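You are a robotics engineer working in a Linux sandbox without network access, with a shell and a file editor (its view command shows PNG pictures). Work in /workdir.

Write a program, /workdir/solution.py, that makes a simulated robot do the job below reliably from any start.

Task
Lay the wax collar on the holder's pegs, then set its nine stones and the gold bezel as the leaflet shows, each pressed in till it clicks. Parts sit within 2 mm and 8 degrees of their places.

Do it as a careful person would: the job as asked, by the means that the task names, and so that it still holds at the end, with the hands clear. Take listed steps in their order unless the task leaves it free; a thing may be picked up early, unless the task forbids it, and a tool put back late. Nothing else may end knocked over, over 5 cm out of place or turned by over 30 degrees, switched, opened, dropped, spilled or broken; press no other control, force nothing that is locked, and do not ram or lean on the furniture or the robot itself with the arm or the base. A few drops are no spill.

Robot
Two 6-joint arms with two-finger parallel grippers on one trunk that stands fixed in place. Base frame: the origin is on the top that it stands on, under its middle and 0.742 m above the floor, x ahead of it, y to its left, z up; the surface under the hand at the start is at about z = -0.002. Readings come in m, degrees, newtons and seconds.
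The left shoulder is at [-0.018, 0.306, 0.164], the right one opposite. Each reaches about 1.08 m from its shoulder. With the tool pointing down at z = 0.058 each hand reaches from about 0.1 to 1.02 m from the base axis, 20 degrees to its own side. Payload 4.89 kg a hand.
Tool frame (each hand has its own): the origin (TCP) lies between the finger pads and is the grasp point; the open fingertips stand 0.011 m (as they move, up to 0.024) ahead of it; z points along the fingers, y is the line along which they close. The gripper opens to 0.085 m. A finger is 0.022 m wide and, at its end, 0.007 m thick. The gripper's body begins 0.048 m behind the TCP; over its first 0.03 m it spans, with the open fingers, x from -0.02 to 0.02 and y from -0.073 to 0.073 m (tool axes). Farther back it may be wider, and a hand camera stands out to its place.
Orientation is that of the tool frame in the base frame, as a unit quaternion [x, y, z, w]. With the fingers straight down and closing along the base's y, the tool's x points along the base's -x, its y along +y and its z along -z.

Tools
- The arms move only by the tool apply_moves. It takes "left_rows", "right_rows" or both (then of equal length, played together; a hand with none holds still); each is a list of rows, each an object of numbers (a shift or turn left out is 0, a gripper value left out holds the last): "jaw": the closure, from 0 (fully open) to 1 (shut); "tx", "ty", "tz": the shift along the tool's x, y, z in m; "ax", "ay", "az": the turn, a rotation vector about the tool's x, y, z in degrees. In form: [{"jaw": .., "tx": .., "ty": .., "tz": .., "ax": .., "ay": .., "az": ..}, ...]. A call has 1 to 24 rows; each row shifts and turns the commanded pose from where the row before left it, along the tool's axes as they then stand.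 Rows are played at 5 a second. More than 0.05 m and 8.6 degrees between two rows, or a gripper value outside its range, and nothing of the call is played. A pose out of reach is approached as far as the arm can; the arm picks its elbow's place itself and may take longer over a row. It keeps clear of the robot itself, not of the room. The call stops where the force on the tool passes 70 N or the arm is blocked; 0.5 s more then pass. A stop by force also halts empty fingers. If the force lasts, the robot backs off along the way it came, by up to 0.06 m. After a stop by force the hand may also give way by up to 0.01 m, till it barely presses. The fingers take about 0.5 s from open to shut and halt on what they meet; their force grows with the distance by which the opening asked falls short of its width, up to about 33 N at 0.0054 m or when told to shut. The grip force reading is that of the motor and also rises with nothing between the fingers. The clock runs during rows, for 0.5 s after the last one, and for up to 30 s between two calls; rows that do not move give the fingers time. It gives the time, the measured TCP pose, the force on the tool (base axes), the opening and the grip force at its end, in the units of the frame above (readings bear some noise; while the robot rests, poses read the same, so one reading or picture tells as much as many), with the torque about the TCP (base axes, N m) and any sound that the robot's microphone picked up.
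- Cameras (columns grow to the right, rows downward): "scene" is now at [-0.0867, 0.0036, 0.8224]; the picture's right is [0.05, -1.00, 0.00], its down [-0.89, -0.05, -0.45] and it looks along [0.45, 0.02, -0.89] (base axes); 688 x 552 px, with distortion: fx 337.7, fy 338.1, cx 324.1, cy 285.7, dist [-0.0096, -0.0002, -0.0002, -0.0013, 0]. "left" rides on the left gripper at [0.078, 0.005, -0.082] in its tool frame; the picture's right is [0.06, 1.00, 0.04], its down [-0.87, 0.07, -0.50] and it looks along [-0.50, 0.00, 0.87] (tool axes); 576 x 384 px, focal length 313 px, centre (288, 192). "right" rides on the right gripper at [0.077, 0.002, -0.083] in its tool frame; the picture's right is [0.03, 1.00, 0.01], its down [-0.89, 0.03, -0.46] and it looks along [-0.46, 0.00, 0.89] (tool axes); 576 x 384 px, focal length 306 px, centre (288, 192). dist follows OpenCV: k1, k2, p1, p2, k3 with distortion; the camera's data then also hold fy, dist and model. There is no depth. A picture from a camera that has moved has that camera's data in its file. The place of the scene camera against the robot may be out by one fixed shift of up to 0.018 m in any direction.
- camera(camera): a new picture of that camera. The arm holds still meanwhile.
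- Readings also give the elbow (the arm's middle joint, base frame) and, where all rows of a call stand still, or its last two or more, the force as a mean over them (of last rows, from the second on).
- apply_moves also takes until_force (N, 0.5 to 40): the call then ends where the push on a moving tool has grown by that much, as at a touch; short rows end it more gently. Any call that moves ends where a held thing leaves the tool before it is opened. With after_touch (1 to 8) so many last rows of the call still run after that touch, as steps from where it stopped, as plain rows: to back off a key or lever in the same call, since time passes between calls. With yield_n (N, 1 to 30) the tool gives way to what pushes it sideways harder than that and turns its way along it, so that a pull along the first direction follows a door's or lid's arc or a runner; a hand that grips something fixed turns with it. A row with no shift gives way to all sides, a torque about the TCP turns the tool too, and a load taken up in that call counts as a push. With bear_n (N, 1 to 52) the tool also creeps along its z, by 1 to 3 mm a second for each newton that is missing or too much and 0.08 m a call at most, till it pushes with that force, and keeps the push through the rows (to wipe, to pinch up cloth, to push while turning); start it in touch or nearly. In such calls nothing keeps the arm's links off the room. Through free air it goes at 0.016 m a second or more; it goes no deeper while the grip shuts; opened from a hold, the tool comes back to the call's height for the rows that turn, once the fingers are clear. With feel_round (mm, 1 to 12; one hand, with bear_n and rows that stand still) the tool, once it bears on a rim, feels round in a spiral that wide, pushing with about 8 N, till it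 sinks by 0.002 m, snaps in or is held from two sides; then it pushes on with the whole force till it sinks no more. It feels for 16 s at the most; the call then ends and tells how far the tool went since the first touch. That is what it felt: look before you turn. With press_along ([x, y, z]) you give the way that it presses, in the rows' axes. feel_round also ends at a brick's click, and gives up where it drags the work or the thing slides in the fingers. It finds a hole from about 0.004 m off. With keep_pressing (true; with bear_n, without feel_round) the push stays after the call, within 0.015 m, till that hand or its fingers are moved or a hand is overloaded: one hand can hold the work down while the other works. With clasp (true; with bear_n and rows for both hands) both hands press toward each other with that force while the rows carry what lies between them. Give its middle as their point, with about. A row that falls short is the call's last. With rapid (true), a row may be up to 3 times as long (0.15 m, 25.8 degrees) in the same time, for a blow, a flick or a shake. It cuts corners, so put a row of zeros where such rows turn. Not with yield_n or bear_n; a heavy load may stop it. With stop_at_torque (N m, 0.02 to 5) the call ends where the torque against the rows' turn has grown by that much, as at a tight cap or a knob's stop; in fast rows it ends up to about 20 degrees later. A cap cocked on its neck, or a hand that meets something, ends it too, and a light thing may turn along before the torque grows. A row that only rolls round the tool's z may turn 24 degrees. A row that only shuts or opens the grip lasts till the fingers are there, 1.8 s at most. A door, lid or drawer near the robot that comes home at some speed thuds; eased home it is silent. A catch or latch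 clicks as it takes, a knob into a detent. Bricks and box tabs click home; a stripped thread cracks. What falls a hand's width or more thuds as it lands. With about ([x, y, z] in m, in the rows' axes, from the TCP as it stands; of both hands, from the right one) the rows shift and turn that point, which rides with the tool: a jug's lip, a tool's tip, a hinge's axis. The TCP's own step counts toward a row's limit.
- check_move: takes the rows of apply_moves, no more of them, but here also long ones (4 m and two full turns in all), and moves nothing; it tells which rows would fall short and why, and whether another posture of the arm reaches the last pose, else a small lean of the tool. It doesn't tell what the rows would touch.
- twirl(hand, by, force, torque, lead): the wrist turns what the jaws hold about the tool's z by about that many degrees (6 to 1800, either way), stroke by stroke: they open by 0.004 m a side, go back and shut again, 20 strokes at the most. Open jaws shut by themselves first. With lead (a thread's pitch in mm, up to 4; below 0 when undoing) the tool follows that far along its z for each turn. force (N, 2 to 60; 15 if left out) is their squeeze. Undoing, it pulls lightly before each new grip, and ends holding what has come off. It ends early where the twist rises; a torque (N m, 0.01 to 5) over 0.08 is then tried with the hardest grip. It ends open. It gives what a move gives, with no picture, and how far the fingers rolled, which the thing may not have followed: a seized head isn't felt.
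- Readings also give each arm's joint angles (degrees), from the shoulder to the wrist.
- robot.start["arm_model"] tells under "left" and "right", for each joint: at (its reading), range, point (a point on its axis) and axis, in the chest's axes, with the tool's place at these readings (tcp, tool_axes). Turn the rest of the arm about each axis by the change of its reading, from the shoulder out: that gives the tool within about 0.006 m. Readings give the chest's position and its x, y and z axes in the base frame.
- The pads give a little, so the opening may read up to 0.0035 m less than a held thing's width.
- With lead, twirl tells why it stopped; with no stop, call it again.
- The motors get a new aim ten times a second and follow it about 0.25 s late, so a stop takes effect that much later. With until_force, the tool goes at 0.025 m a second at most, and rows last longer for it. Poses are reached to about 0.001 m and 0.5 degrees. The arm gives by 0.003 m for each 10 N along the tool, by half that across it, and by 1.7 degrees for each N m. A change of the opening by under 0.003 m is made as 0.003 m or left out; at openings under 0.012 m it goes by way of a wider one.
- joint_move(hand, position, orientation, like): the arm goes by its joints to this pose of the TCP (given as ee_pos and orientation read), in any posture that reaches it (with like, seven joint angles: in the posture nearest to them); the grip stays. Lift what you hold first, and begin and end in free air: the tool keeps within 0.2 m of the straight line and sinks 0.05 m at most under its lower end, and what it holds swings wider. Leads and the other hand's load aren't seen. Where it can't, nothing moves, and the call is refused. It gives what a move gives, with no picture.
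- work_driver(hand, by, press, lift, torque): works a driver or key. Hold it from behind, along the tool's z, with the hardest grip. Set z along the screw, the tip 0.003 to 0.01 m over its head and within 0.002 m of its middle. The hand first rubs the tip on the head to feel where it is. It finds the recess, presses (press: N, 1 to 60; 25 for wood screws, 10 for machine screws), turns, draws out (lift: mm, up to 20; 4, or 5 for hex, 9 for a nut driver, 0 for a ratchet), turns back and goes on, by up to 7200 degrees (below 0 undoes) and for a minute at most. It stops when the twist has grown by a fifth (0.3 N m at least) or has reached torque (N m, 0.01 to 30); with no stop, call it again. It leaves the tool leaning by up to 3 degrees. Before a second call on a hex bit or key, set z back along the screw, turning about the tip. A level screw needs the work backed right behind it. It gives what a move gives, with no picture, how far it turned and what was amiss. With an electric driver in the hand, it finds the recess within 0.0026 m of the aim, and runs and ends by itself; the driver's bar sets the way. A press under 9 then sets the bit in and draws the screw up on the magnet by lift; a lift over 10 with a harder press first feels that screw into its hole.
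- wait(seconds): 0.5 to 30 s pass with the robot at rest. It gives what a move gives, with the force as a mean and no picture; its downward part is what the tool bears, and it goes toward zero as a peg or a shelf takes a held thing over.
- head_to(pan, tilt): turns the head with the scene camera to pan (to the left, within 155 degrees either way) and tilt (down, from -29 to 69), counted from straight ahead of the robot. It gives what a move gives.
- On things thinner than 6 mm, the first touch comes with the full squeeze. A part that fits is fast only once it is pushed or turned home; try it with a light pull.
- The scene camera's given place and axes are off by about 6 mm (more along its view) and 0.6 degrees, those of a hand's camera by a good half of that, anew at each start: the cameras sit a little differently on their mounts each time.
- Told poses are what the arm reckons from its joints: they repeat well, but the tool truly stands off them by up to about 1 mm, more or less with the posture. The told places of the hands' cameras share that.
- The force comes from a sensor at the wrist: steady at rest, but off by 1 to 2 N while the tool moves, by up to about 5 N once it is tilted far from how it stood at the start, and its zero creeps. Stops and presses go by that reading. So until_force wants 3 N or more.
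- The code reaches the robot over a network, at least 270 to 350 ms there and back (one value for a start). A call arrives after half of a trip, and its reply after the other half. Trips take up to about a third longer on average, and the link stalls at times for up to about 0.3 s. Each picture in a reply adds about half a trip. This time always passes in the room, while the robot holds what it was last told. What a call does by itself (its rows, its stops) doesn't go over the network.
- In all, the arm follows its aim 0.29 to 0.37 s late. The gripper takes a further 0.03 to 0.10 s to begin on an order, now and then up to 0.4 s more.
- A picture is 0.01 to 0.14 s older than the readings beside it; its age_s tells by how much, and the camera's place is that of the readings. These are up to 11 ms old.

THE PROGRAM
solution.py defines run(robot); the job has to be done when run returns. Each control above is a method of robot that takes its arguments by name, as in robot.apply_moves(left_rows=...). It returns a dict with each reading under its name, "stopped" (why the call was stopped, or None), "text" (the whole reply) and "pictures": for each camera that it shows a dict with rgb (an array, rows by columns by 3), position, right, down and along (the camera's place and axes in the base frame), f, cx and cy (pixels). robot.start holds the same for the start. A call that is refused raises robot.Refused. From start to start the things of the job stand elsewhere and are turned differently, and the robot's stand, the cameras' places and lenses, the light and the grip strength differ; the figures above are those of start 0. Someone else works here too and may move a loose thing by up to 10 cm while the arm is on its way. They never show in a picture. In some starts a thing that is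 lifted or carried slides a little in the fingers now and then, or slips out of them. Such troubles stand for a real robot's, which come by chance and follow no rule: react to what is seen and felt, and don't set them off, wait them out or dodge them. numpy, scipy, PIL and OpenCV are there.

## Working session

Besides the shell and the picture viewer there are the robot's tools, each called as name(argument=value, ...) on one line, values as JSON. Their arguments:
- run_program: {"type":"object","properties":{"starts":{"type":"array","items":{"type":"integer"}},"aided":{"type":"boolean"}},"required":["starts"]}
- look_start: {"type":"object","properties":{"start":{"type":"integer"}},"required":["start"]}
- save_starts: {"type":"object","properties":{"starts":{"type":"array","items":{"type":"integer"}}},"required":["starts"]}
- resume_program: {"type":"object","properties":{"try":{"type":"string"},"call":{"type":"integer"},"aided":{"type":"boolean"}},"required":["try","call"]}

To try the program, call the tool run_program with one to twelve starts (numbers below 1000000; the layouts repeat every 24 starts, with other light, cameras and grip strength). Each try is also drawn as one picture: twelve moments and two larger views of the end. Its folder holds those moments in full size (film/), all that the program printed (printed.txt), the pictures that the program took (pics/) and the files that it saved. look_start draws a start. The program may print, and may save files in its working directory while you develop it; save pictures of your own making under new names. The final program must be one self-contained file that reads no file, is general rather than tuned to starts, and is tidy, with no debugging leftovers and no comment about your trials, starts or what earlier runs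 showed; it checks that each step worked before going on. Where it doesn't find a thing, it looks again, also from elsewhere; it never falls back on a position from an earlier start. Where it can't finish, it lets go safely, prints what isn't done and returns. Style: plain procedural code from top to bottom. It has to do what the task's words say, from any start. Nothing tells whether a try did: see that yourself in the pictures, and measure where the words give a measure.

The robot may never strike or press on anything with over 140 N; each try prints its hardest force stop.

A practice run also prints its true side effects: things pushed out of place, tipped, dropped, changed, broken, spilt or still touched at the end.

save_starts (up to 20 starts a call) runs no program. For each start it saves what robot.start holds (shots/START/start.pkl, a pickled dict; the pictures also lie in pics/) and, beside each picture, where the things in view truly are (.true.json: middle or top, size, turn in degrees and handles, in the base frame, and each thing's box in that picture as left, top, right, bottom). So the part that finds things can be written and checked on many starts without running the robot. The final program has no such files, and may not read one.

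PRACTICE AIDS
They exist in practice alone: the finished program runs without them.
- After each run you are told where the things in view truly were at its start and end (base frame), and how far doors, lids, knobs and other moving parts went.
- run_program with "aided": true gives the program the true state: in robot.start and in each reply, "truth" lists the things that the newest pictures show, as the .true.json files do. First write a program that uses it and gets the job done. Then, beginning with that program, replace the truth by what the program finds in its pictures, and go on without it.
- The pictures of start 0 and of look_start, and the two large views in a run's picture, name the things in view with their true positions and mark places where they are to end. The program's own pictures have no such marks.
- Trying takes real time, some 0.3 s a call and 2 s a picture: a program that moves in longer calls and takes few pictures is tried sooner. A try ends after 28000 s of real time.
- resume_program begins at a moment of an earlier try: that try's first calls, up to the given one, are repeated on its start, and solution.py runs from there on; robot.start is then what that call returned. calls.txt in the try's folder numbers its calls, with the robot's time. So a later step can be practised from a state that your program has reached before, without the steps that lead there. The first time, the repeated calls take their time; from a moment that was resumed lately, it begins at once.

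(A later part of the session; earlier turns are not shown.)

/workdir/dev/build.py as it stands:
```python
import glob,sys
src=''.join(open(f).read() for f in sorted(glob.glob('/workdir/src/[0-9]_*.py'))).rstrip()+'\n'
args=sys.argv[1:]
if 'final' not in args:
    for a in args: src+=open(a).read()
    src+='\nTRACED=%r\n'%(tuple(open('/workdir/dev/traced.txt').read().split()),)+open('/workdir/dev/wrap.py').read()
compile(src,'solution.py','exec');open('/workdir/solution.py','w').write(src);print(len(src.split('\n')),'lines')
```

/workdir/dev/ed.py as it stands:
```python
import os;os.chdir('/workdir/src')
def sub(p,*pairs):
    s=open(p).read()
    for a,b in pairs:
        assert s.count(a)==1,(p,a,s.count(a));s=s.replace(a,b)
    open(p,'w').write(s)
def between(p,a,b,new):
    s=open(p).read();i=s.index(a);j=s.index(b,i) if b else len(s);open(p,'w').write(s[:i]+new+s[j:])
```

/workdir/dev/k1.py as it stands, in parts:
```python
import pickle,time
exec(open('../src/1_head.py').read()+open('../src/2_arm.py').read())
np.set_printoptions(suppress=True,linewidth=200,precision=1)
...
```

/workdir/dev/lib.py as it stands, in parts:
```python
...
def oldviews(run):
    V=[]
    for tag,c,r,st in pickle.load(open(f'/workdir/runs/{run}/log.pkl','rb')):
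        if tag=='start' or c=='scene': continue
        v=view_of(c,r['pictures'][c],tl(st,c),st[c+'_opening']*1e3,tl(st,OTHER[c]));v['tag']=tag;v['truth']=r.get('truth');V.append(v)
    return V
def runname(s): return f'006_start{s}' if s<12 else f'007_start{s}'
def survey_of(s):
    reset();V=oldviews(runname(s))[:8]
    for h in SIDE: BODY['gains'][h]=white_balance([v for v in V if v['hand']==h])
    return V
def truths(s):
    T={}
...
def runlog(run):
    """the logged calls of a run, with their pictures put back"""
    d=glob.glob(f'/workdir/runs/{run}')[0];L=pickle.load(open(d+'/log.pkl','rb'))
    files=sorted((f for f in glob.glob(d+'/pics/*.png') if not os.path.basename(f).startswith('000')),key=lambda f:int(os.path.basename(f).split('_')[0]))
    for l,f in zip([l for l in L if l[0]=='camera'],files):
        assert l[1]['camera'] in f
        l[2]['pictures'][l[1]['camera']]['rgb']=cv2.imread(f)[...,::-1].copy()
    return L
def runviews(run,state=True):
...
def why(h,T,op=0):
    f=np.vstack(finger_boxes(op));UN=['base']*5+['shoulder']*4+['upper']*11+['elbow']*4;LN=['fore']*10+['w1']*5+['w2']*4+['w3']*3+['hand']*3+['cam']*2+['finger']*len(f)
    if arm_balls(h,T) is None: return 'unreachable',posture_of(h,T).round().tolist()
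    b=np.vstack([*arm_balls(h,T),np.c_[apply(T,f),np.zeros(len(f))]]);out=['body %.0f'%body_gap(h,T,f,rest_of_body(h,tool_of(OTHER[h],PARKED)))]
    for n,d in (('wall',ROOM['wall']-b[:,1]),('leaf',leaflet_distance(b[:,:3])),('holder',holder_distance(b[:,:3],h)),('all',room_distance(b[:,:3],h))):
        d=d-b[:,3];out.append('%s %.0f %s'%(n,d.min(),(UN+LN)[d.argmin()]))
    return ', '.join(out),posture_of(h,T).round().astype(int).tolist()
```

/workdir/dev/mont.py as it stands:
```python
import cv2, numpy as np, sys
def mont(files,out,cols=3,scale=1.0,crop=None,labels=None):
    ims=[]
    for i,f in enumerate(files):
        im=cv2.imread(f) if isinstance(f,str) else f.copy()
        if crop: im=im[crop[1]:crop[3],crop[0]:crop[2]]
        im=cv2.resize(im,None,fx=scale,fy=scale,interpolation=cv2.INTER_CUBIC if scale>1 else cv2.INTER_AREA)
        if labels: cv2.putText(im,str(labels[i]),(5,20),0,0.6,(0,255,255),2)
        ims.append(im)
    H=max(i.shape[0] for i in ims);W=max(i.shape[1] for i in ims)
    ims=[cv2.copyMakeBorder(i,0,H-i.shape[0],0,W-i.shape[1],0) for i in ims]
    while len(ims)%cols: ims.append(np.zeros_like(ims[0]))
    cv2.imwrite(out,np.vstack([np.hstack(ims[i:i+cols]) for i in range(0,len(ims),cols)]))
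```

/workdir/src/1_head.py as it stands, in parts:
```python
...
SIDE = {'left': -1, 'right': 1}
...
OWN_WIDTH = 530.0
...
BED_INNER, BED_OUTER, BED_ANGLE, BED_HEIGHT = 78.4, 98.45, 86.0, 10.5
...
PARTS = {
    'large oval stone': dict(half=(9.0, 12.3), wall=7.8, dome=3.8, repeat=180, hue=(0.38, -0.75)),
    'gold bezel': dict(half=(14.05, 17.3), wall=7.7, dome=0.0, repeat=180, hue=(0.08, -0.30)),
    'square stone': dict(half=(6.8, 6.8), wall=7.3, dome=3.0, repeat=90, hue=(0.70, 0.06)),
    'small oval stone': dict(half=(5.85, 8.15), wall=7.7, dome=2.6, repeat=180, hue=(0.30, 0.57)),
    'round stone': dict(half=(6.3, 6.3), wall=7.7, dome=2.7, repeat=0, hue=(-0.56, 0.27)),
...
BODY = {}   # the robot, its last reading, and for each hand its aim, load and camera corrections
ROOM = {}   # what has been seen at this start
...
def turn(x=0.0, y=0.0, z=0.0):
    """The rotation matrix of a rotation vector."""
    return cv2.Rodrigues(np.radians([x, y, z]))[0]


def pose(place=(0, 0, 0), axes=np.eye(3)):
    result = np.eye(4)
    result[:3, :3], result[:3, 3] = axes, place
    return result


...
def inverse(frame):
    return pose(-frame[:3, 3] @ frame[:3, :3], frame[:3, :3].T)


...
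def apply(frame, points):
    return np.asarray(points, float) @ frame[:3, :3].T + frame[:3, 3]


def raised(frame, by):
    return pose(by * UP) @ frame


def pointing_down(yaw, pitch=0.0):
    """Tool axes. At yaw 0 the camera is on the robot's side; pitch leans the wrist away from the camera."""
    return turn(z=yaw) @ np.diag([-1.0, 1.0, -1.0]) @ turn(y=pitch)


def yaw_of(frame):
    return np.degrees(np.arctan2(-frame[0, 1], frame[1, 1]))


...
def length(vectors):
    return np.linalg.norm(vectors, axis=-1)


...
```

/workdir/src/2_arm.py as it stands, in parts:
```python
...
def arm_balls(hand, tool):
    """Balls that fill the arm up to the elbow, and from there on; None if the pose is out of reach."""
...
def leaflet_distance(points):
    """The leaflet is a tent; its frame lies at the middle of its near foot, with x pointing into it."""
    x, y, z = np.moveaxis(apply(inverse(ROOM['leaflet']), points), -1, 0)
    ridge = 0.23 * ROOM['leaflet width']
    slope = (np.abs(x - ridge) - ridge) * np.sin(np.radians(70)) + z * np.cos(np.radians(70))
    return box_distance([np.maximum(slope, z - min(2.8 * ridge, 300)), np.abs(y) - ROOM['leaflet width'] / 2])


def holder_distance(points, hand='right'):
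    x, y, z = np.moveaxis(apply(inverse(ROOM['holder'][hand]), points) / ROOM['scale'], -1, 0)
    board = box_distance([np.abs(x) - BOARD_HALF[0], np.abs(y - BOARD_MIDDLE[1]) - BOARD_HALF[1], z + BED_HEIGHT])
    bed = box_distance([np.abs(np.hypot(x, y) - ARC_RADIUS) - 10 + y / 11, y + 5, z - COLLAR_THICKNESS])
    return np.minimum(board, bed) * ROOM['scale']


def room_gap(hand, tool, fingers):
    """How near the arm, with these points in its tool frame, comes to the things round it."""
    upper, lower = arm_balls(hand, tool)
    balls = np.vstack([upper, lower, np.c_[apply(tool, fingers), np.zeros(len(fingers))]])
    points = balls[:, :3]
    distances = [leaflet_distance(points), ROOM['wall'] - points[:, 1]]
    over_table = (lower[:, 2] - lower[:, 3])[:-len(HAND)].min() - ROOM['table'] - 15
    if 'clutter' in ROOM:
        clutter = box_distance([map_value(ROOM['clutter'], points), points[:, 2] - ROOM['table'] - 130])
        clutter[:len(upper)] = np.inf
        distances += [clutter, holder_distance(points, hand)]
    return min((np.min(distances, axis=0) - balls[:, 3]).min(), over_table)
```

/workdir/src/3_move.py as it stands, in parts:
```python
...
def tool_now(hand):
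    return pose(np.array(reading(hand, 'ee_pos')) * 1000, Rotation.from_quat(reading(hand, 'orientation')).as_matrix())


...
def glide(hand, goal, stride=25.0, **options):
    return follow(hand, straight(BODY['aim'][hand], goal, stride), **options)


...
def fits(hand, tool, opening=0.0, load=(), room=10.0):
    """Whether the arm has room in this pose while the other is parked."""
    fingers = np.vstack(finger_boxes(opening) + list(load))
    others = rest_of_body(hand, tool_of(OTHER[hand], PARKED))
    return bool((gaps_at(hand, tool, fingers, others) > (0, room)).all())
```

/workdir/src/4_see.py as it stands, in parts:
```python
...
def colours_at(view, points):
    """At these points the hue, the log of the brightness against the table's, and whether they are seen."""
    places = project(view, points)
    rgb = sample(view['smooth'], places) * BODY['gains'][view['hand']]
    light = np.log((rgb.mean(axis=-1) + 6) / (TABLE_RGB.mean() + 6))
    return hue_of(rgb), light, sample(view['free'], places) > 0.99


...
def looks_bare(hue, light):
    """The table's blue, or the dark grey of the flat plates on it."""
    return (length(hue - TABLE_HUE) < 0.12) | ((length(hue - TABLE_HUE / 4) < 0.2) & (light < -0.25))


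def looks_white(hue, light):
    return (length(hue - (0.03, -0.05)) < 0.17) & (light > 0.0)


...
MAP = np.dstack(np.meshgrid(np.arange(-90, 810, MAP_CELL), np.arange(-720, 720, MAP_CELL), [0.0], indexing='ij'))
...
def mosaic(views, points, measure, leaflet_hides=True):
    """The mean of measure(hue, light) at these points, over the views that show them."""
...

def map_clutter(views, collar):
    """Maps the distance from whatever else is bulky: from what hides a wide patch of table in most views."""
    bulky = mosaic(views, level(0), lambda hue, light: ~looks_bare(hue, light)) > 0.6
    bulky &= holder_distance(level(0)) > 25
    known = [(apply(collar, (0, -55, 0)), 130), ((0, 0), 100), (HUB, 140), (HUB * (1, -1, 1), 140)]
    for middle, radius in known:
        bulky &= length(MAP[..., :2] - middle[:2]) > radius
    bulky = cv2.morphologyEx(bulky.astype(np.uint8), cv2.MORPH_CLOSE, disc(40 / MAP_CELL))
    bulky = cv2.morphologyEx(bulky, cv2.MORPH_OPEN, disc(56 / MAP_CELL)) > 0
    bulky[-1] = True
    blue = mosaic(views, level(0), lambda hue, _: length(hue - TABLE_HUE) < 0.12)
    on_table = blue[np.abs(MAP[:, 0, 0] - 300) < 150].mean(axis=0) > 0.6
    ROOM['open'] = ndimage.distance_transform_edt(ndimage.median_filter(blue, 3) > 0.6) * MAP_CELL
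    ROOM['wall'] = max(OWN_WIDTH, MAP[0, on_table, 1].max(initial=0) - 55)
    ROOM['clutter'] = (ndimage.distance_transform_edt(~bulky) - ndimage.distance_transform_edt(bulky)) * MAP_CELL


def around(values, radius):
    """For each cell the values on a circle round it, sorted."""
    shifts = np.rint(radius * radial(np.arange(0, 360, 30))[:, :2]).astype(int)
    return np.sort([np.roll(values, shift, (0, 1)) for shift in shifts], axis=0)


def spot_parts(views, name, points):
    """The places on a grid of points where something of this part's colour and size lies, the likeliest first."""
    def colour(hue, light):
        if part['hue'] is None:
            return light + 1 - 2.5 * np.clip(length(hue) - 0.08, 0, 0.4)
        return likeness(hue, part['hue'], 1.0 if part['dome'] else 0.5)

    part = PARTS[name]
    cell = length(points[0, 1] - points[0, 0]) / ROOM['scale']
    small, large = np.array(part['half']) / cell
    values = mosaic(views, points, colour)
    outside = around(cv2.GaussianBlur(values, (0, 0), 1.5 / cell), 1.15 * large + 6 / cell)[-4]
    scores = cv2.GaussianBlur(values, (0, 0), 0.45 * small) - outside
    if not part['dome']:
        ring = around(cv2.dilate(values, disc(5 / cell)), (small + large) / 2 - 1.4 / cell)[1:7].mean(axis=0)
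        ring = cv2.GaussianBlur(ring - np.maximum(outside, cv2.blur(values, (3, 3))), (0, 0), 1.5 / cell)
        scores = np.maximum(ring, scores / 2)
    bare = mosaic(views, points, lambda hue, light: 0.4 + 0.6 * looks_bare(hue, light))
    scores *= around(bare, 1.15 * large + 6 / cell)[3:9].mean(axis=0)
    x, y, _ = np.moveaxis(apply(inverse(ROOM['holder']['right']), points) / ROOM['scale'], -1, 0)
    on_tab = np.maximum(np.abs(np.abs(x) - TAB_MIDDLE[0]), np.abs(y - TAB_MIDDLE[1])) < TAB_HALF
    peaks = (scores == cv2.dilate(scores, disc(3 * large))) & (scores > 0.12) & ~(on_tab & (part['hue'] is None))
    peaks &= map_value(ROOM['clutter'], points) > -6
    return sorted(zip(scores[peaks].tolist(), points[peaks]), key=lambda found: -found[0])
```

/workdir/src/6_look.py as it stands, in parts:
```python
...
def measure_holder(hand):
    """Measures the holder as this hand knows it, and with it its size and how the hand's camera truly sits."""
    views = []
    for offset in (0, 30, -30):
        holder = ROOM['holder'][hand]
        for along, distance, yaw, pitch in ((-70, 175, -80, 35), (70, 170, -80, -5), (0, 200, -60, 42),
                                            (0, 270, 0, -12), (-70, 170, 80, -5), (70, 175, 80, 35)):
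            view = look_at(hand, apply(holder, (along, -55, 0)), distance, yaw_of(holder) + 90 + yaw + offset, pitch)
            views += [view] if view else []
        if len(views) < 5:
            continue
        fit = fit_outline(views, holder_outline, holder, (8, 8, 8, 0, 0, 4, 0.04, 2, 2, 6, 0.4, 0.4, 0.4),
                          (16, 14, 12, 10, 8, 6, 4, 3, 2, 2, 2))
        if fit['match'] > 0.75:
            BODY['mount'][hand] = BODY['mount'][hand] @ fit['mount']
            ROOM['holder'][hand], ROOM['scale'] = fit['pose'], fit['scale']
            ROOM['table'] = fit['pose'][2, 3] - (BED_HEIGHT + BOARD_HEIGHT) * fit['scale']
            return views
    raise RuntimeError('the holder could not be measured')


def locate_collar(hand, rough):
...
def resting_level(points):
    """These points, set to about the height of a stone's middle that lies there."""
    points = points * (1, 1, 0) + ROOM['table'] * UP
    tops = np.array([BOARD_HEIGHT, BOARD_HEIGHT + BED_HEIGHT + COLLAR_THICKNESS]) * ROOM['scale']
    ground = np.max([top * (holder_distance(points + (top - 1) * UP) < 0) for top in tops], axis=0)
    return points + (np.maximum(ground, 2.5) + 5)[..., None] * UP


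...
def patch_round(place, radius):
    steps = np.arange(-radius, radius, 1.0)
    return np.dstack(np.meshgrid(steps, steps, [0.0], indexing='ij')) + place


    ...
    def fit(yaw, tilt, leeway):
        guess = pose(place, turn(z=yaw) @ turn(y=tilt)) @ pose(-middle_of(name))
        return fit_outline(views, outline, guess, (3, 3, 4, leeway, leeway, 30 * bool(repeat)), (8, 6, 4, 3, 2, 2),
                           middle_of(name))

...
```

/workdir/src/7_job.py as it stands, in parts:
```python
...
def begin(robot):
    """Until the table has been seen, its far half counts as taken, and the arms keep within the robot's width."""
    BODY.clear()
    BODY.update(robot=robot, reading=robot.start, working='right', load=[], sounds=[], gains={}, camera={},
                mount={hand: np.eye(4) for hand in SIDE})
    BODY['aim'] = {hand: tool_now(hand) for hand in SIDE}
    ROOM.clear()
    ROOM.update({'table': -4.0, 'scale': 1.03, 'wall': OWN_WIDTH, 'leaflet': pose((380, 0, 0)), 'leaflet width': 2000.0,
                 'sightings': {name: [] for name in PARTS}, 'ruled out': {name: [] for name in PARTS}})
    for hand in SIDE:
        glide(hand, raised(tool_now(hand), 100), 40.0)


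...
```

View /workdir/view/a.png

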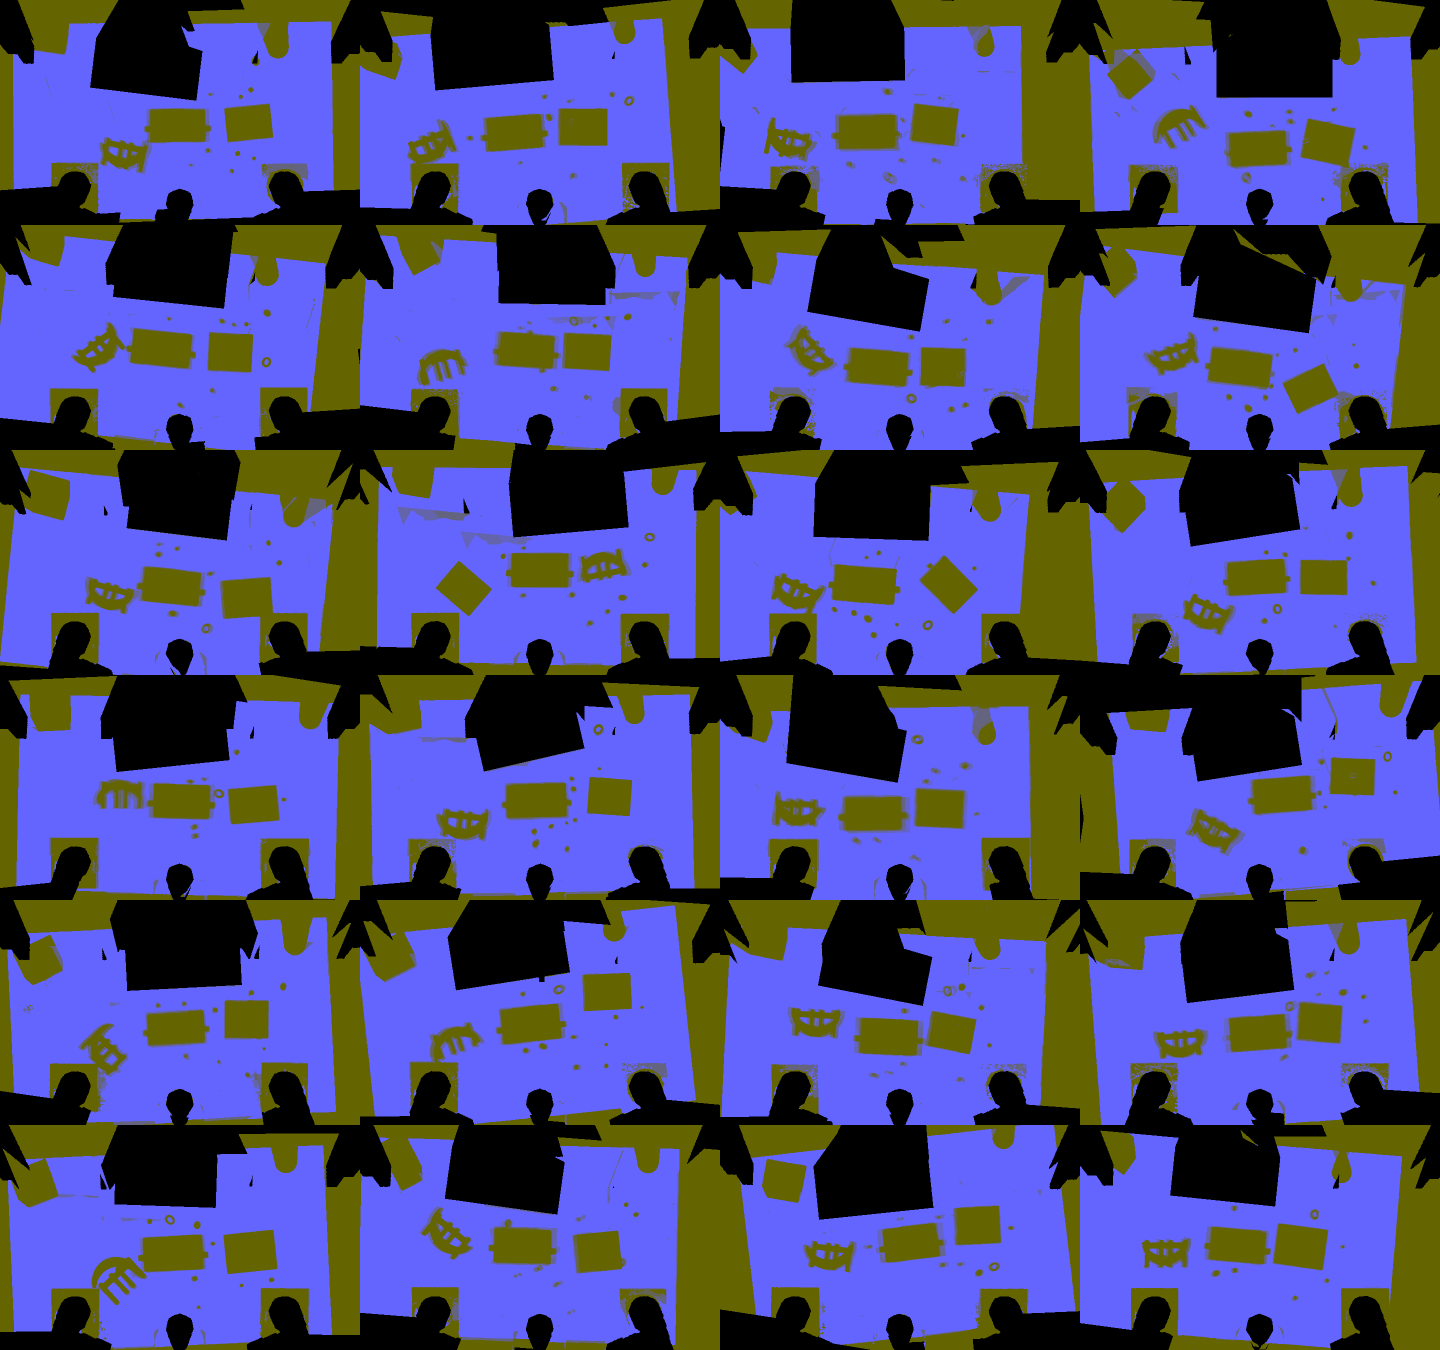

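```bash
cd /workdir/dev && cat > e.py <<'EOF'
from ed import *
sub('2_arm.py',("    distances = [leaflet_distance(points), ROOM['wall'] - points[:, 1]]","    distances = [leaflet_distance(points), wall_distance(points)]"),
("def holder_distance(",'''def wall_distance(points):
    """Walls may stand along the table's far and left edges."""
    x, y, _ = apply(inverse(ROOM['corner']), points).T
    return np.minimum(15 - x, np.maximum(-35 - y, OWN_WIDTH - points[:, 1]))


def holder_distance('''))
sub('4_see.py',("""    on_table = blue[np.abs(MAP[:, 0, 0] - 300) < 150].mean(axis=0) > 0.6
""",""),
("""    ROOM['wall'] = max(OWN_WIDTH, MAP[0, on_table, 1].max(initial=0) - 55)
""","""    ROOM['corner'] = table_corner()
"""),
("    bulky[-1] = True\n","    bulky[-1] = True\n"),
("def map_clutter(",'''def table_corner():
    """The pose of the table's far left corner."""
    patches, _ = ndimage.label(ROOM['open'] > 10)
    top = MAP[patches == 1 + np.bincount(patches.ravel())[1:].argmax()]
    axes = min((turn(z=yaw) for yaw in np.arange(-15, 15, 0.5)),
               key=lambda axes: (top @ axes[:, 0]).max() - top.mean(axis=0) @ axes[:, 0] + np.ptp(top @ axes[:, 1]) / 2)
    return pose(axes=axes) @ pose((top @ axes).max(axis=0) + (10, 10, 0))


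def map_clutter('''),
("def looks_white(",'''def woodiness(views, points):
    """From 0 to 1, how well the colour at these points agrees with that of the holder's board."""
    def measure(hand):
        return lambda hue, _: np.clip(1.8 - length((hue - BODY['wood'][hand]) / (0.05, 0.1)), 0, 1)

    return np.max([mosaic([view for view in views if view['hand'] == hand], points, measure(hand))
                   for hand in {view['hand'] for view in views}], axis=0)


def looks_white('''),
("    values = mosaic(views, points, colour)\n","    wooden = woodiness(views, points)\n    values = mosaic(views, points, colour) * (1 - wooden)\n"),
("""    bare = mosaic(views, points, lambda hue, light: 0.4 + 0.6 * looks_bare(hue, light))
    scores *= around(bare,""","""    bare = np.maximum(mosaic(views, points, looks_bare), holder_distance(points) < 7)
    scores *= around(0.4 + 0.6 * bare,"""))
s=open('4_see.py').read();i=s.index('def woodiness');j=s.index('def looks_white');w=s[i:j];s=s[:i]+s[j:];s=s.replace('def around(',w+'def around(');open('4_see.py','w').write(s)
sub('6_look.py',("""* fit['scale']
            return views""","""* fit['scale']
            board = apply(fit['pose'], patch_round((0, -30, -BED_HEIGHT), 25))
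            colours = [colours_at(view, board) for view in views]
            BODY['wood'][hand] = np.median(np.vstack([hue[seen] for hue, _, seen in colours]), axis=0)
            return views"""))
sub('7_job.py',("sounds=[], gains={}, camera={},","sounds=[], gains={}, wood={}, camera={},"),
("""    ROOM.update({'table': -4.0, 'scale': 1.03, 'wall': OWN_WIDTH, 'leaflet': pose((380, 0, 0)), 'leaflet width': 2000.0,
""","""    ROOM.update({'table': -4.0, 'scale': 1.03, 'corner': pose((600, 0, 0)),
                 'leaflet': pose((380, 0, 0)), 'leaflet width': 2000.0,
"""))
EOF
python e.py; python - <<'EOF'
s=open('/workdir/dev/lib.py').read()
s=s.replace("ROOM['wall']-b[:,1]","wall_distance(b[:,:3])").replace(",('all',room_distance(b[:,:3],h))","")
s=s.replace("""v['truth']=r.get('truth');V.append(v)
    return V
def overlay""","""v['truth']=r.get('truth');V.append(v)
    if state and 'wood' not in BODY:
        BODY['wood']={};ROOM['corner']=table_corner()
        for h in SIDE:
            C=[colours_at(v,apply(ROOM['holder'][h],patch_round((0,-30,-BED_HEIGHT),25))) for v in V[8:20] if v['hand']==h]
            BODY['wood'][h]=np.median(np.vstack([a[b] for a,_,b in C]),axis=0)
    return V
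def overlay""")
open('/workdir/dev/lib.py','w').write(s)
EOF
cat > g12.py <<'EOF'
from lib import *
for run in sys.argv[1:]:
    V=runviews(run);W=V[:20];c=ROOM['corner'];print(run,c[:2,3].round(),'%.1f'%yaw_of(c),end=' ')
    P=resting_level(MAP)
    for name in PARTS:
        key={'gold':'beaded bezel'}.get(name.split()[0],name)
        T=np.array(list({tuple(t['centre']) for v in W for t in v['truth'] if t['name']==key}))*1e3
        S=spot_parts(W,name,P)
        ok=[len(T) and length((T-p)[:,:2]).min()<9 for _,p in S]
        print('|',name[:7],' '.join('%.2f'%s for (s,_),o in zip(S,ok) if o),'/ %.2f'%max([s for (s,_),o in zip(S,ok) if not o]+[0]),end=' ')
    print(flush=True)
EOF
python g12.py 028_start{4,5,6,8,10,12,13} > a.txt & python g12.py 028_start{14,22} 027_start{0,2,3,7,11,15} > b.txt; wait; cat a.txt b.txt
```

```text
028_start4 [790. 687.] -6.0 | large o 0.79 / 0.46 | gold be 0.87 / 0.36 | square  0.80 0.62 / 0.16 | small o 0.84 0.83 / 0.00 | round s 0.53 0.51 / 0.20 | small r 0.75 0.74 / 0.36 
028_start5 [772. 684.] -4.0 | large o 0.75 / 0.31 | gold be 0.81 / 0.35 | square  0.87 0.80 / 0.40 | small o 0.92 0.84 / 0.00 | round s 0.58 0.57 / 0.19 | small r 0.57 0.56 / 0.32 
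028_start6 [716. 723.] -4.5 | large o 0.76 / 0.24 | gold be 0.88 / 0.36 | square  0.87 0.86 / 0.23 | small o 0.92 0.89 / 0.00 | round s 0.87 0.55 / 0.18 | small r 0.82 0.79 / 0.46 
028_start8 [743. 640.] -6.0 | large o 0.73 / 0.30 | gold be 0.92 / 0.36 | square  0.92 0.87 / 0.16 | small o 0.97 0.94 / 0.13 | round s 0.82 0.50 / 0.20 | small r 0.86 0.67 / 0.29 
028_start10 [731. 714.] -4.5 | large o 0.62 / 0.32 | gold be 0.84 / 0.35 | square  0.89 0.84 / 0.34 | small o 0.90 0.87 / 0.00 | round s 0.55 0.52 / 0.22 | small r 0.74 0.74 / 0.41 
028_start12 [733. 637.] -1.5 | large o 0.80 / 0.29 | gold be 0.96 / 0.38 | square  0.85 0.84 / 0.38 | small o 0.91 0.86 / 0.00 | round s 0.70 0.53 / 0.23 | small r 1.04 0.82 / 0.77 
028_start13 [708. 682.] 1.0 | large o 0.81 / 0.29 | gold be 0.81 / 0.39 | square  0.85 0.83 / 0.15 | small o 0.86 0.82 / 0.00 | round s 0.55 0.54 / 0.18 | small r 0.65 0.56 / 0.54 
028_start14 [673. 734.] 0.5 | large o 0.68 / 0.20 | gold be 0.73 / 0.31 | square  0.87 0.80 / 0.20 | small o 0.89 0.89 / 0.00 | round s 0.39 0.34 / 0.15 | small r 0.89 0.56 / 0.52 
028_start22 [667. 655.] 7.5 | large o 0.58 / 0.44 | gold be 0.83 / 0.33 | square  0.72 0.57 / 0.16 | small o 0.82 0.59 / 0.00 | round s 0.50 0.49 / 0.15 | small r 0.78 0.74 / 0.30 
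027_start0 [712. 670.] 0.5 | large o 0.73 / 0.38 | gold be 0.71 / 0.40 | square  0.78 0.74 / 0.17 | small o 0.81 0.80 / 0.00 | round s 0.45 0.44 / 0.15 | small r 0.57 0.54 / 0.39 
027_start2 [680. 733.] 1.5 | large o 0.73 / 0.24 | gold be 0.81 / 0.32 | square  0.81 0.65 / 0.23 | small o 0.80 0.79 / 0.00 | round s 0.48 0.43 / 0.15 | small r 0.72 0.55 / 0.27 
027_start3 [607. 689.] 2.5 | large o 0.74 / 0.27 | gold be 0.85 / 0.36 | square  0.84 0.81 / 0.53 | small o 0.85 0.82 / 0.00 | round s 0.77 0.53 / 0.16 | small r 0.72 0.61 / 0.37 
027_start7 [737. 692.] -7.5 | large o 0.77 / 0.30 | gold be 0.57 / 0.35 | square  0.82 0.70 / 0.19 | small o 0.86 0.83 / 0.00 | round s 0.55 0.52 / 0.15 | small r 0.76 0.73 / 0.36 
027_start11 [680. 688.] 3.0 | large o 0.83 / 0.29 | gold be 0.95 / 0.35 | square  0.84 0.81 / 0.22 | small o 0.88 0.82 / 0.00 | round s 0.65 0.56 / 0.21 | small r 0.70 0.65 / 0.61 
027_start15 [697. 608.] 4.0 | large o 0.77 / 0.49 | gold be 0.99 / 0.42 | square  0.90 0.82 / 0.24 | small o 0.93 0.90 / 0.00 | round s 0.86 0.60 / 0.20 | small r 0.72 0.70 / 0.50 
```

```bash
cd /workdir/dev && cat > x5.py <<'EOF'
def run(robot):
    import time
    BODY.update(robot=robot, reading=robot.start, working='left', load=[], sounds=[], gains={}, camera={}, mount={hand: np.eye(4) for hand in SIDE})
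    BODY['aim'] = {hand: tool_now(hand) for hand in SIDE}
    h = 'left'; t0 = tool_now(h)
    glide(h, raised(t0, 600))
    r = robot.apply_moves(left_rows=[dict(tz=0.0001, jaw=0.7)]); print(r['clock'], r.get('heard'), r['left_opening'])
    time.sleep(2)
    r = robot.camera(camera='left'); print(r.get('clock'), r.get('heard'), r['text'][:200])
    r = robot.apply_moves(left_rows=[{}]); print(r['clock'], r.get('heard'), r['left_opening'])
EOF
python build.py x5.py
```

```text
1495 lines
```

resume_program(try="028_start22", call=130, aided=true)

```text
start 22: the program ran to its end; ended at 284 s after 5 calls; force stops 0; side effects: none; picture: runs/032_start22/film.png
truly, at the start (base frame, m): wax collar model middle [0.282, 0.279, 0.012], turned -86.0 degrees; large oval stone middle [0.22, -0.322, 0.0], turned 42.0 degrees; square stone middle [0.405, -0.293, 0.005], turned -27.0 degrees; square stone middle [0.251, -0.176, 0.0], turned -99.0 degrees; small oval stone middle [0.32, 0.124, 0.0], turned -158.0 degrees; small oval stone middle [0.397, -0.447, 0.0], turned -12.0 degrees; round stone middle [0.254, -0.245, 0.0], turned -68.0 degrees; round stone middle [0.439, -0.161, 0.0], turned 139.0 degrees; small round stone middle [0.43, -0.003, 0.0], turned -128.0 degrees; small round stone middle [0.448, -0.35, 0.005], turned 179.0 degrees; beaded bezel middle [0.244, -0.381, -0.002], turned 22.0 degrees; leaflet middle [0.558, 0.103, 0.138], turned -84.0 degrees; shellac jar middle [0.751, -0.421, 0.046], turned -135.0 degrees; stone sorting board middle [0.407, -0.316, -0.003], turned -87.0 degrees
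truly, at the end (base frame, m): wax collar model middle [0.332, -0.047, 0.026], turned -83.0 degrees; large oval stone middle [0.157, -0.382, 0.0], turned 82.0 degrees; square stone middle [0.405, -0.293, 0.005], turned -27.0 degrees; square stone middle [0.251, -0.176, 0.0], turned -99.0 degrees; small oval stone middle [0.32, 0.124, 0.0], turned -158.0 degrees; small oval stone middle [0.397, -0.447, 0.0], turned -12.0 degrees; round stone middle [0.254, -0.245, 0.0], turned -68.0 degrees; round stone middle [0.439, -0.161, 0.0], turned 139.0 degrees; small round stone middle [0.43, -0.003, 0.0], turned -128.0 degrees; small round stone middle [0.448, -0.35, 0.005], turned 179.0 degrees; beaded bezel middle [0.244, -0.381, -0.002], turned 22.0 degrees
280.0 thud 0.0252
None None taken
283.8 None 0.0252
calls 6 pictures 1 snaps 0 clock 278.0 cpu 0
```

```bash
cd /workdir/dev && cat > x5.py <<'EOF'
def run(robot):
    import time
    BODY.update(robot=robot, reading=robot.start)
    for k in range(30):
        r = robot.apply_moves(left_rows=[dict(tz=0.003)] * 4 if k == 0 else [dict(tz=0.0005)]); z = r['left_ee_pos'][2]; a = (r['clock'], r.get('heard'), z, r['left_ft_force'][2])
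        time.sleep(8)
        r = robot.apply_moves(left_rows=[{}]); print(a, r['clock'], r.get('heard'), r['left_ee_pos'][2], r['left_ft_force'][2])
        if r['left_ee_pos'][2] < robot.start['left_ee_pos'][2] - 0.0014: break
EOF
python build.py x5.py
```

```text
1493 lines
```

resume_program(try="028_start22", call=167, aided=true)

```text
start 22: the program ran to its end; ended at 458 s after 20 calls; force stops 0; side effects: collar halo is still touched; picture: runs/033_start22/film.png
truly, at the start (base frame, m): wax collar model middle [0.282, 0.279, 0.012], turned -86.0 degrees; large oval stone middle [0.22, -0.322, 0.0], turned 42.0 degrees; square stone middle [0.405, -0.293, 0.005], turned -27.0 degrees; square stone middle [0.251, -0.176, 0.0], turned -99.0 degrees; small oval stone middle [0.32, 0.124, 0.0], turned -158.0 degrees; small oval stone middle [0.397, -0.447, 0.0], turned -12.0 degrees; round stone middle [0.254, -0.245, 0.0], turned -68.0 degrees; round stone middle [0.439, -0.161, 0.0], turned 139.0 degrees; small round stone middle [0.43, -0.003, 0.0], turned -128.0 degrees; small round stone middle [0.448, -0.35, 0.005], turned 179.0 degrees; beaded bezel middle [0.244, -0.381, -0.002], turned 22.0 degrees; leaflet middle [0.558, 0.103, 0.138], turned -84.0 degrees; shellac jar middle [0.751, -0.421, 0.046], turned -135.0 degrees; stone sorting board middle [0.407, -0.316, -0.003], turned -87.0 degrees
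truly, at the end (base frame, m): wax collar model middle [0.332, -0.048, 0.026], turned -83.0 degrees; large oval stone middle [0.301, -0.052, 0.032], turned 97.0 degrees; square stone middle [0.405, -0.293, 0.005], turned -27.0 degrees; square stone middle [0.251, -0.176, 0.0], turned -99.0 degrees; small oval stone middle [0.397, -0.447, 0.0], turned -12.0 degrees; round stone middle [0.254, -0.245, 0.0], turned -68.0 degrees; round stone middle [0.439, -0.161, 0.0], turned 139.0 degrees; small round stone middle [0.43, -0.003, 0.0], turned -128.0 degrees; small round stone middle [0.448, -0.35, 0.005], turned 179.0 degrees; beaded bezel middle [0.301, -0.052, 0.03], turned 97.0 degrees; stone sorting board middle [0.407, -0.316, -0.003], turned -87.0 degrees; leaflet middle [0.558, 0.103, 0.138], turned -84.0 degrees; model rest middle [0.282, 0.277, 0.001], turned -97.0 degrees
(354.6, None, 0.0586, 28.1) 363.8 None 0.0586 28.5
(365.0, None, 0.0585, 31.4) 374.2 None 0.0585 31.3
(375.4, None, 0.0585, 31.2) 384.6 None 0.0585 31.2
(385.8, None, 0.0585, 33.4) 394.9 None 0.0585 33.2
(396.1, None, 0.0585, 32.9) 405.4 None 0.0585 33.4
(406.5, None, 0.0585, 35.8) 415.7 None 0.0585 35.9
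(416.9, None, 0.0585, 35.8) 426.1 None 0.0585 35.7
(427.3, None, 0.0583, 38.3) 436.5 None 0.0583 38.5
(437.7, None, 0.0583, 38.4) 446.9 None 0.0583 38.2
(448.7, 'snap', 0.0576, 39.5) 457.9 None 0.0576 39.4
calls 21 pictures 0 snaps 1 clock 352.8 cpu 0
```

```bash
cd /workdir/dev && t(){ awk -v a=$2 -v b=$3 '$1>=a && $1<=b' ../runs/$1/trace.txt | cut -c1-${4:-250}; echo; }; t 028_start0 140 182 150 | grep  "take_part\|put_down\|travel" | head -22;  grep -c travel ../runs/028_start0/trace.txt; cat > g13.py <<'EOF'
from lib import *
V=runviews('028_start0');L=runlog('028_start0')
BODY['reading']=L[176][2];h='right';T=tool_now(h);BODY['aim'][h]=T
for z in (0,20,40,80,130,200,300): print(z,why(h,raised(T,z),29))
EOF
python g13.py
```

```text
 141  take_part(right gold bezel <564.1 -301.8 6.5 y-84.7 t0.0> view) -> <3.7 -0.0 20.7 y89.8 t34.9>
 142   travel(right <555.7 -302.5 47.2 y5.3 t35.0>) -> True | <555.9 -302.5 47.5 y5.5 t34.8> F[-0.5, 0.3, 0.4] op34.9 g0.0  
 151  put_down(right gold bezel <3.7 -0.0 20.7 y89.8 t34.9>) -> [182.0, 16.0, 3.67]
 151   travel(right <161.4 33.0 29.2 y140.4 t74.0>) -> True | <161.8 32.8 29.1 y140.7 t74.1> F[0.5, 0.6, -2.1] op28.4 g32.8  
 160    travel(right <143.8 50.1 71.4 y140.8 t15.0>) -> True | <143.6 50.1 71.2 y140.9 t15.1> F[0.2, -0.2, 0.3] op0.0 g24.3  
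 163    travel(right <164.6 27.2 87.2 y140.9 t25.0>) -> True | <164.6 27.4 87.8 y140.9 t24.6> F[0.1, 0.3, 0.5] op0.0 g24.3  
 166  take_part(right gold bezel <162.8 26.4 6.1 y-99.3 t0.0> view) -> <3.7 0.0 19.8 y-0.3 t34.9>
 167   travel(right <164.1 34.4 46.4 y-99.3 t35.0>) -> True | <164.0 33.9 46.9 y-99.3 t34.9> F[0.2, -0.3, -1.0] op42.0 g0.1  
 177  put_down(right gold bezel <3.7 0.0 19.8 y-0.3 t34.9>)
 180 travel(right <99.4 -130.2 700.0 y-0.0 t0.0>) -> True | <101.5 -131.0 700.0 y0.1 t0.5> F[0.1, -0.7, -0.8] op40.7 g0.0  
41
0 ('body 53, wall 414 w1, leaf 197 w1, holder 45 finger', [65, 455, 50, 34, -9, 167])
20 ('body 57, wall 414 w1, leaf 204 w1, holder 59 finger', [65, 455, 70, 34, -9, 167])
40 ('body 65, wall 414 w1, leaf 211 w1, holder 70 finger', [65, 455, 90, 34, -9, 167])
80 ('body 76, wall 414 w1, leaf 225 w1, holder 96 finger', [65, 455, 130, 34, -9, 167])
130 ('body 83, wall 414 w1, leaf 242 w1, holder 139 finger', [65, 455, 180, 34, -9, 167])
200 ('body 95, wall 414 w1, leaf 266 w1, holder 204 finger', [65, 455, 250, 34, -9, 167])
300 ('body 79, wall 414 w1, leaf 300 w1, holder 301 finger', [65, 455, 350, 34, -9, 167])
```

```bash
cd /workdir/dev && cat > g13.py <<'EOF'
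from lib import *
V=runviews('028_start0');L=runlog('028_start0')
BODY['reading']=L[176][2];h='right';T=tool_now(h);BODY['aim'][h]=T
for pitch in (74,70,66,60):
  for yaw in range(0,360,45):
    G=pose((170,30,ROOM['table']+16),pointing_down(yaw,pitch));b=arm_balls(h,G)
    print(pitch,yaw,fits(h,G,40),b and round((b[1][:,2]-b[1][:,3])[:-5].min()-ROOM['table']),end=' | ')
  print()
EOF
python g13.py; sed -n '/^def holding/,/^def begin/p' ../src/7_job.py
```

```text
74 0 False 23 | 74 45 False 23 | 74 90 False 23 | 74 135 False 23 | 74 180 False 23 | 74 225 False None | 74 270 False -44 | 74 315 False 23 | 
70 0 False 35 | 70 45 False 35 | 70 90 False 35 | 70 135 True 35 | 70 180 False 35 | 70 225 False -34 | 70 270 False -23 | 70 315 False 35 | 
66 0 False 46 | 66 45 False 46 | 66 90 False 46 | 66 135 True 46 | 66 180 False 46 | 66 225 False -15 | 66 270 False -3 | 66 315 False 46 | 
60 0 False 62 | 60 45 False 62 | 60 90 False 62 | 60 135 True 62 | 60 180 False 62 | 60 225 False 13 | 60 270 False 27 | 60 315 False 62 | 
def holding(hand):
    return opening_now(hand) > 5 and reading(hand, 'gripper_force') > 5


def width_across(name, grip):
    """The width between the fingers of a part that has this pose in the tool frame."""
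    return np.ptp(apply(grip, part_corners(name) * ROOM['scale'])[:, 1])


def lowest_of(name, lying):
    return apply(lying, part_corners(name) * ROOM['scale'])[:, 2].min()


def ready_to_set(name, grip):
    """Whether a part that is held so can be set with the fingers clear of its rim and its neighbours."""
    lengthwise = abs(grip[1, 1]) > 0.9 or name != 'small oval stone'
    return lengthwise and tilt_of(grip) > 170 and abs(apply(grip, middle_of(name))[0]) < 4.5


def part_grips(hand, name, lying, above):
    """The tool poses in which a part can be taken, the best first.

    A part that isn't upright is taken in a corner of the pads, its dome toward the camera,
    so that the hand can lean over and stand it on its foot.
    """
    middle = apply(lying, middle_of(name))
    ground = lowest_of(name, lying)
    yaws = yaw_of(lying) + np.arange(0, 360, 90 if PARTS[name]['repeat'] else 15)
    if tilt_of(lying) < 5:
        ways = [(yaw, pitch, shift, RIM_HEIGHT + 1.2) for yaw in yaws for pitch, shift in
                ((0, 0), (0, 3), (0, -3), (0, 7), (0, -7), (12, 0), (-12, 0), (25, -5), (-25, 5))]
    elif tilt_of(lying) > 175:
        ways = [(yaw, -35, 6, 4.0) for yaw in (*yaws[1::2], *yaws[::2])]
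    else:
        yaw = np.degrees(np.arctan2(-lying[1, 2], -lying[0, 2]))
        low = max(1.5, middle[2] - ground - 3)
        ways = [(yaw, 0, -6, low), (yaw, 20, -6, low), (yaw + 180, 0, 0, low), (yaw + 180, 20, -5, low)]
    grips = []
    for number, (yaw, pitch, shift, low) in enumerate(ways):
        tool = pose((*middle[:2], ground + low), pointing_down(yaw, pitch))
        width = width_across(name, inverse(tool) @ lying)
        tool = tool @ pose((-shift, 0, -fingertip(width)))
        if not all(fits(hand, raised(tool, lift), width + 7, room=-1) for lift in (0, 30, 60)):
            continue
        soles = np.array([[(x, sign * (width / 2 + y), fingertip(width)) for x in range(-12, 13, 2)]
                          for y in range(3, 13) for sign in (1, -1)])
        hue, light, _ = colours_at(above, apply(tool, soles))
        clear = looks_bare(hue, light if ground > ROOM['table'] + 3 else 0 * light)
        gap = room_gap(hand, tool, np.vstack(finger_boxes(width + 7)))
        cost = (60 * min(1 - clear.mean(), 0.3) + 20 * np.exp(-gap / 1.5) + np.exp(-gap / 10) + abs(shift) / 2
                + abs(pitch) / 10 + abs(posture_of(hand, tool) - posture_of(hand, tool_now(hand)))[5] / 200
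                + 8 * (not ready_to_set(name, inverse(tool) @ lying)) + 20 * number * (tilt_of(lying) >= 5))
        grips.append((cost, tool))
    return [tool for _, tool in sorted(grips, key=lambda grip: grip[0])]


def take_part(hand, name, lying, above):
    """Picks a part up, after feeling with the open fingers how high it lies. Gives its pose in the tool, or None.

    A stone that seems to hover by the height of its dome is standing on that.
    """
    for goal in part_grips(hand, name, lying, above)[:12]:
        grip = inverse(goal) @ lying
        width = width_across(name, grip)
        if abs(opening_now(hand) - width - 7) > 1.5:
            open_to(hand, width + 7)
        if travel(hand, raised(goal, 22), [raised(goal, -5)]):
            break
    else:
        return None
    freedom = (0.4, 0.4, 0.2, 0, 0, 1.5 * bool(PARTS[name]['repeat']))
    fit = fit_outline([take_view(hand)], part_outline(name), lying, freedom, (4, 3, 2, 2))
    if fit['match'] < 0.45:
        return None
    lying, goal = fit['pose'], fit['pose'] @ inverse(grip)
    if glide(hand, raised(goal, 9), 8.0) and lower_until_touch(hand, goal, 8) < 2:
        soles = apply(tool_now(hand), [(x, 0, fingertip(opening_now(hand))) for x in (-11, 11)])
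        error = soles[:, 2].min() - lowest_of(name, lying)
        if PARTS[name]['dome'] and tilt_of(lying) < 5 and abs(error + PARTS[name]['dome']) < 1.3:
            lying, error = turned_over(name, lying), error + PARTS[name]['dome']
        lying, goal = (raised(frame, error * (abs(error) < 2)) for frame in (lying, goal))
        glide(hand, goal, 5.0)
        open_to(hand, 0)
        grip = inverse(tool_now(hand)) @ lying
        if abs(opening_now(hand) - width) < 3:
            glide(hand, raised(BODY['aim'][hand], 25), 8.0)
            return pose((0, -apply(grip, middle_of(name))[1], 0)) @ grip if holding(hand) else None
    let_go(hand)
    return None


def grip_as_seen(hand, name, grip):
    """The pose of the held part in the tool frame, put right if a picture shows that it has slid."""
    view = take_view(hand)
    fit = fit_outline([view], part_outline(name), view['tool'] @ grip, (2, 2), (10, 8, 6, 4, 3, 2, 2))
    slide = (inverse(view['tool']) @ fit['pose'] - grip)[0, 3]
    return pose((slide, 0, 0)) @ grip if fit['match'] > 0.45 and abs(slide) > 1.0 else grip


def clicked():
    """Whether a click was heard, and nothing has come out again since."""
    return BODY['sounds'][-1:] == ['snap']


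def push(hand, force):
    """Presses down with about this force from where the tool bears, and eases off. Tells whether it clicked.

    The arm gives under the load, upward and a little outward, so it is aimed that much the other way.
    """
    tool = tool_now(hand)
    outward = turn(z=SIDE[hand] * posture_of(hand, tool)[0])[:, 0]
    pressed, eased = (pose(-newtons * (0.36 * UP + 0.055 * outward)) @ tool for newtons in (force, 7))
    follow(hand, straight(BODY['aim'][hand], pressed, 2.0) + [pressed] * 4 + straight(pressed, eased, 3.0))
    BODY['aim'][hand] = tool_now(hand) if BODY['reading']['stopped'] else eased
    return clicked()


def feel_for_seat(hand, radius):
    play(hand, [{}] * 3, bear_n=20, feel_round=radius, press_along=(-tool_now(hand)[2, :3]).tolist())
    BODY['aim'][hand] = tool_now(hand)


def put_in_seat(hand, name, seat, angle, grip):
    """Brings the held part to its seat and presses it in. Tells whether it clicked or at least sank in."""
    repeat = PARTS[name]['repeat']
    across = (0 if repeat else angle) - yaw_of(inverse(grip))
    turns = np.arange(0, 360, repeat) if repeat else across + np.array([0, 180, 25, -25, 205, 155])
    seats = [seat @ pose(axes=turn(z=yaw)) for yaw in turns]

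    def effort(way):
        roll = posture_of(hand, way[1] @ inverse(grip))[5] - posture_of(hand, tool_now(hand))[5]
        return abs(wrapped(way[0] - across, 180)) + abs(roll) / 20

    def sunk():
        return tool_now(hand)[2, 3] - goal[2, 3] < RIM_HEIGHT - 0.9

    for _, seat in sorted(zip(turns, seats), key=effort):
        goal = seat @ inverse(grip)
        if fits(hand, raised(goal, 12), opening_now(hand) + 6, room=8):
            if any(holding(hand) and travel(hand, raised(goal, 18), [goal], 30.0) for _ in range(2)):
                break
    else:
        return False
    BODY['sounds'].append('start')
    for radius in (3, 4, 5):
        grip = grip_as_seen(hand, name, grip)
        goal = seat @ inverse(grip)
        if not (holding(hand) and ready_to_set(name, grip) and glide(hand, raised(goal, 7), 8.0)):
            return False
        height = lower_until_touch(hand, goal, 3)
        if holding(hand) and height < 6 and not sunk():
            feel_for_seat(hand, radius)
        if holding(hand) and sunk() and not clicked():
            any(push(hand, force) for force in (24, 34))
        if clicked() or holding(hand) and sunk():
            return True
        glide(hand, raised(goal, 18), 5.0)
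    return False


def press_home(hand, name, seat, angle):
    """Presses with the fingertips on a part that lies in its seat. Tells whether it clicks or is all the way in."""
    part = PARTS[name]
    opening = 0 if part['dome'] else (2 * part['half'][1] - 7) * ROOM['scale']
    open_to(hand, opening)
    top = seat[:3, 3] + ((part['wall'] + (part['dome'] or BEAD_HEIGHT)) * ROOM['scale'] + fingertip(opening)) * UP
    goals = [pose(top, pointing_down(yaw_of(seat) + angle + yaw)) for yaw in (0, 180)]
    for goal in sorted(goals, key=lambda goal: length(step_between(tool_now(hand), goal)[3:])):
        if travel(hand, raised(goal, 9), [goal]):
            BODY['sounds'].append('start')
            if -2 < lower_until_touch(hand, goal, 3) < RIM_HEIGHT - 0.3:
                any(push(hand, force) for force in (34, 52))
            height = tool_now(hand)[2, 3] - goal[2, 3]
            glide(hand, raised(goal, 25), 8.0)
            return clicked() or abs(height) < 1.0
    return False


def put_down(hand, name, grip):
    """Stands the held part on open table, leaning the hand as far as that needs. Gives the place."""
    pitch = np.degrees(np.arctan2(grip[0, 2], -grip[2, 2]))
    pitch = 74 if pitch > 140 or pitch < -140 else min(pitch, 60) * (pitch > -35)
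    points = level(0)[::8, ::8].reshape(-1, 3)
    costs = length(points - ROOM['holder'][hand][:3, 3]) - 20 * np.minimum(map_value(ROOM['open'], points), 45)
    for place in points[np.argsort(costs)[:200:5]]:
        for turned in (0, 45, -45, 90, -90, 135, -135, 180):
            tool = pose(axes=pointing_down(yaw_of(tool_now(hand)) + turned, pitch))
            corners = apply(tool @ grip, part_corners(name) * ROOM['scale'])
            goal = pose(place - (*corners.mean(axis=0)[:2], corners[:, 2].min())) @ tool
            upright = pose(place + 25 * UP, pointing_down(0))
            if fits(hand, upright, 40, room=20) and fits(hand, goal, 40) and travel(hand, raised(goal, 12), [goal], 30.0):
                lower_until_touch(hand, goal, 5)
                let_go(hand, 8.0)
                return place + 5 * UP
            if not holding(hand):
                return resting_level(tool_now(hand)[:3, 3])
    raise RuntimeError(f'there is no room to put the {name} down')


def seat_of(hand, angle):
    return collar_place(hand) @ ROOM['collar'] @ pose(ARC_RADIUS * ROOM['scale'] * radial(angle))


def set_part(name, angle):
    """Finds a part and sets it; takes it anew when it slips or isn't held well. Tells whether it is in."""
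    for _ in range(10):
        found = find_part(name)
        if found is None:
            return False
        hand, lying, above = found
        seat = seat_of(hand, angle)
        grip = take_part(hand, name, lying, above)
        if grip is None:
            place = apply(lying, middle_of(name))
        elif ready_to_set(name, grip) and put_in_seat(hand, name, seat, angle, grip):
            let_go(hand, 5.0)
            place = apply(seat, middle_of(name))
            if clicked() or press_home(hand, name, seat, angle):
                ROOM['ruled out'][name].append(place)
                return True
        else:
            place = put_down(hand, name, grip) if holding(hand) else resting_level(tool_now(hand)[:3, 3])
        ROOM['sightings'][name].append((9.0, place))
    return False


# ---------------------------------------------------------------- the job

def begin(robot):
```

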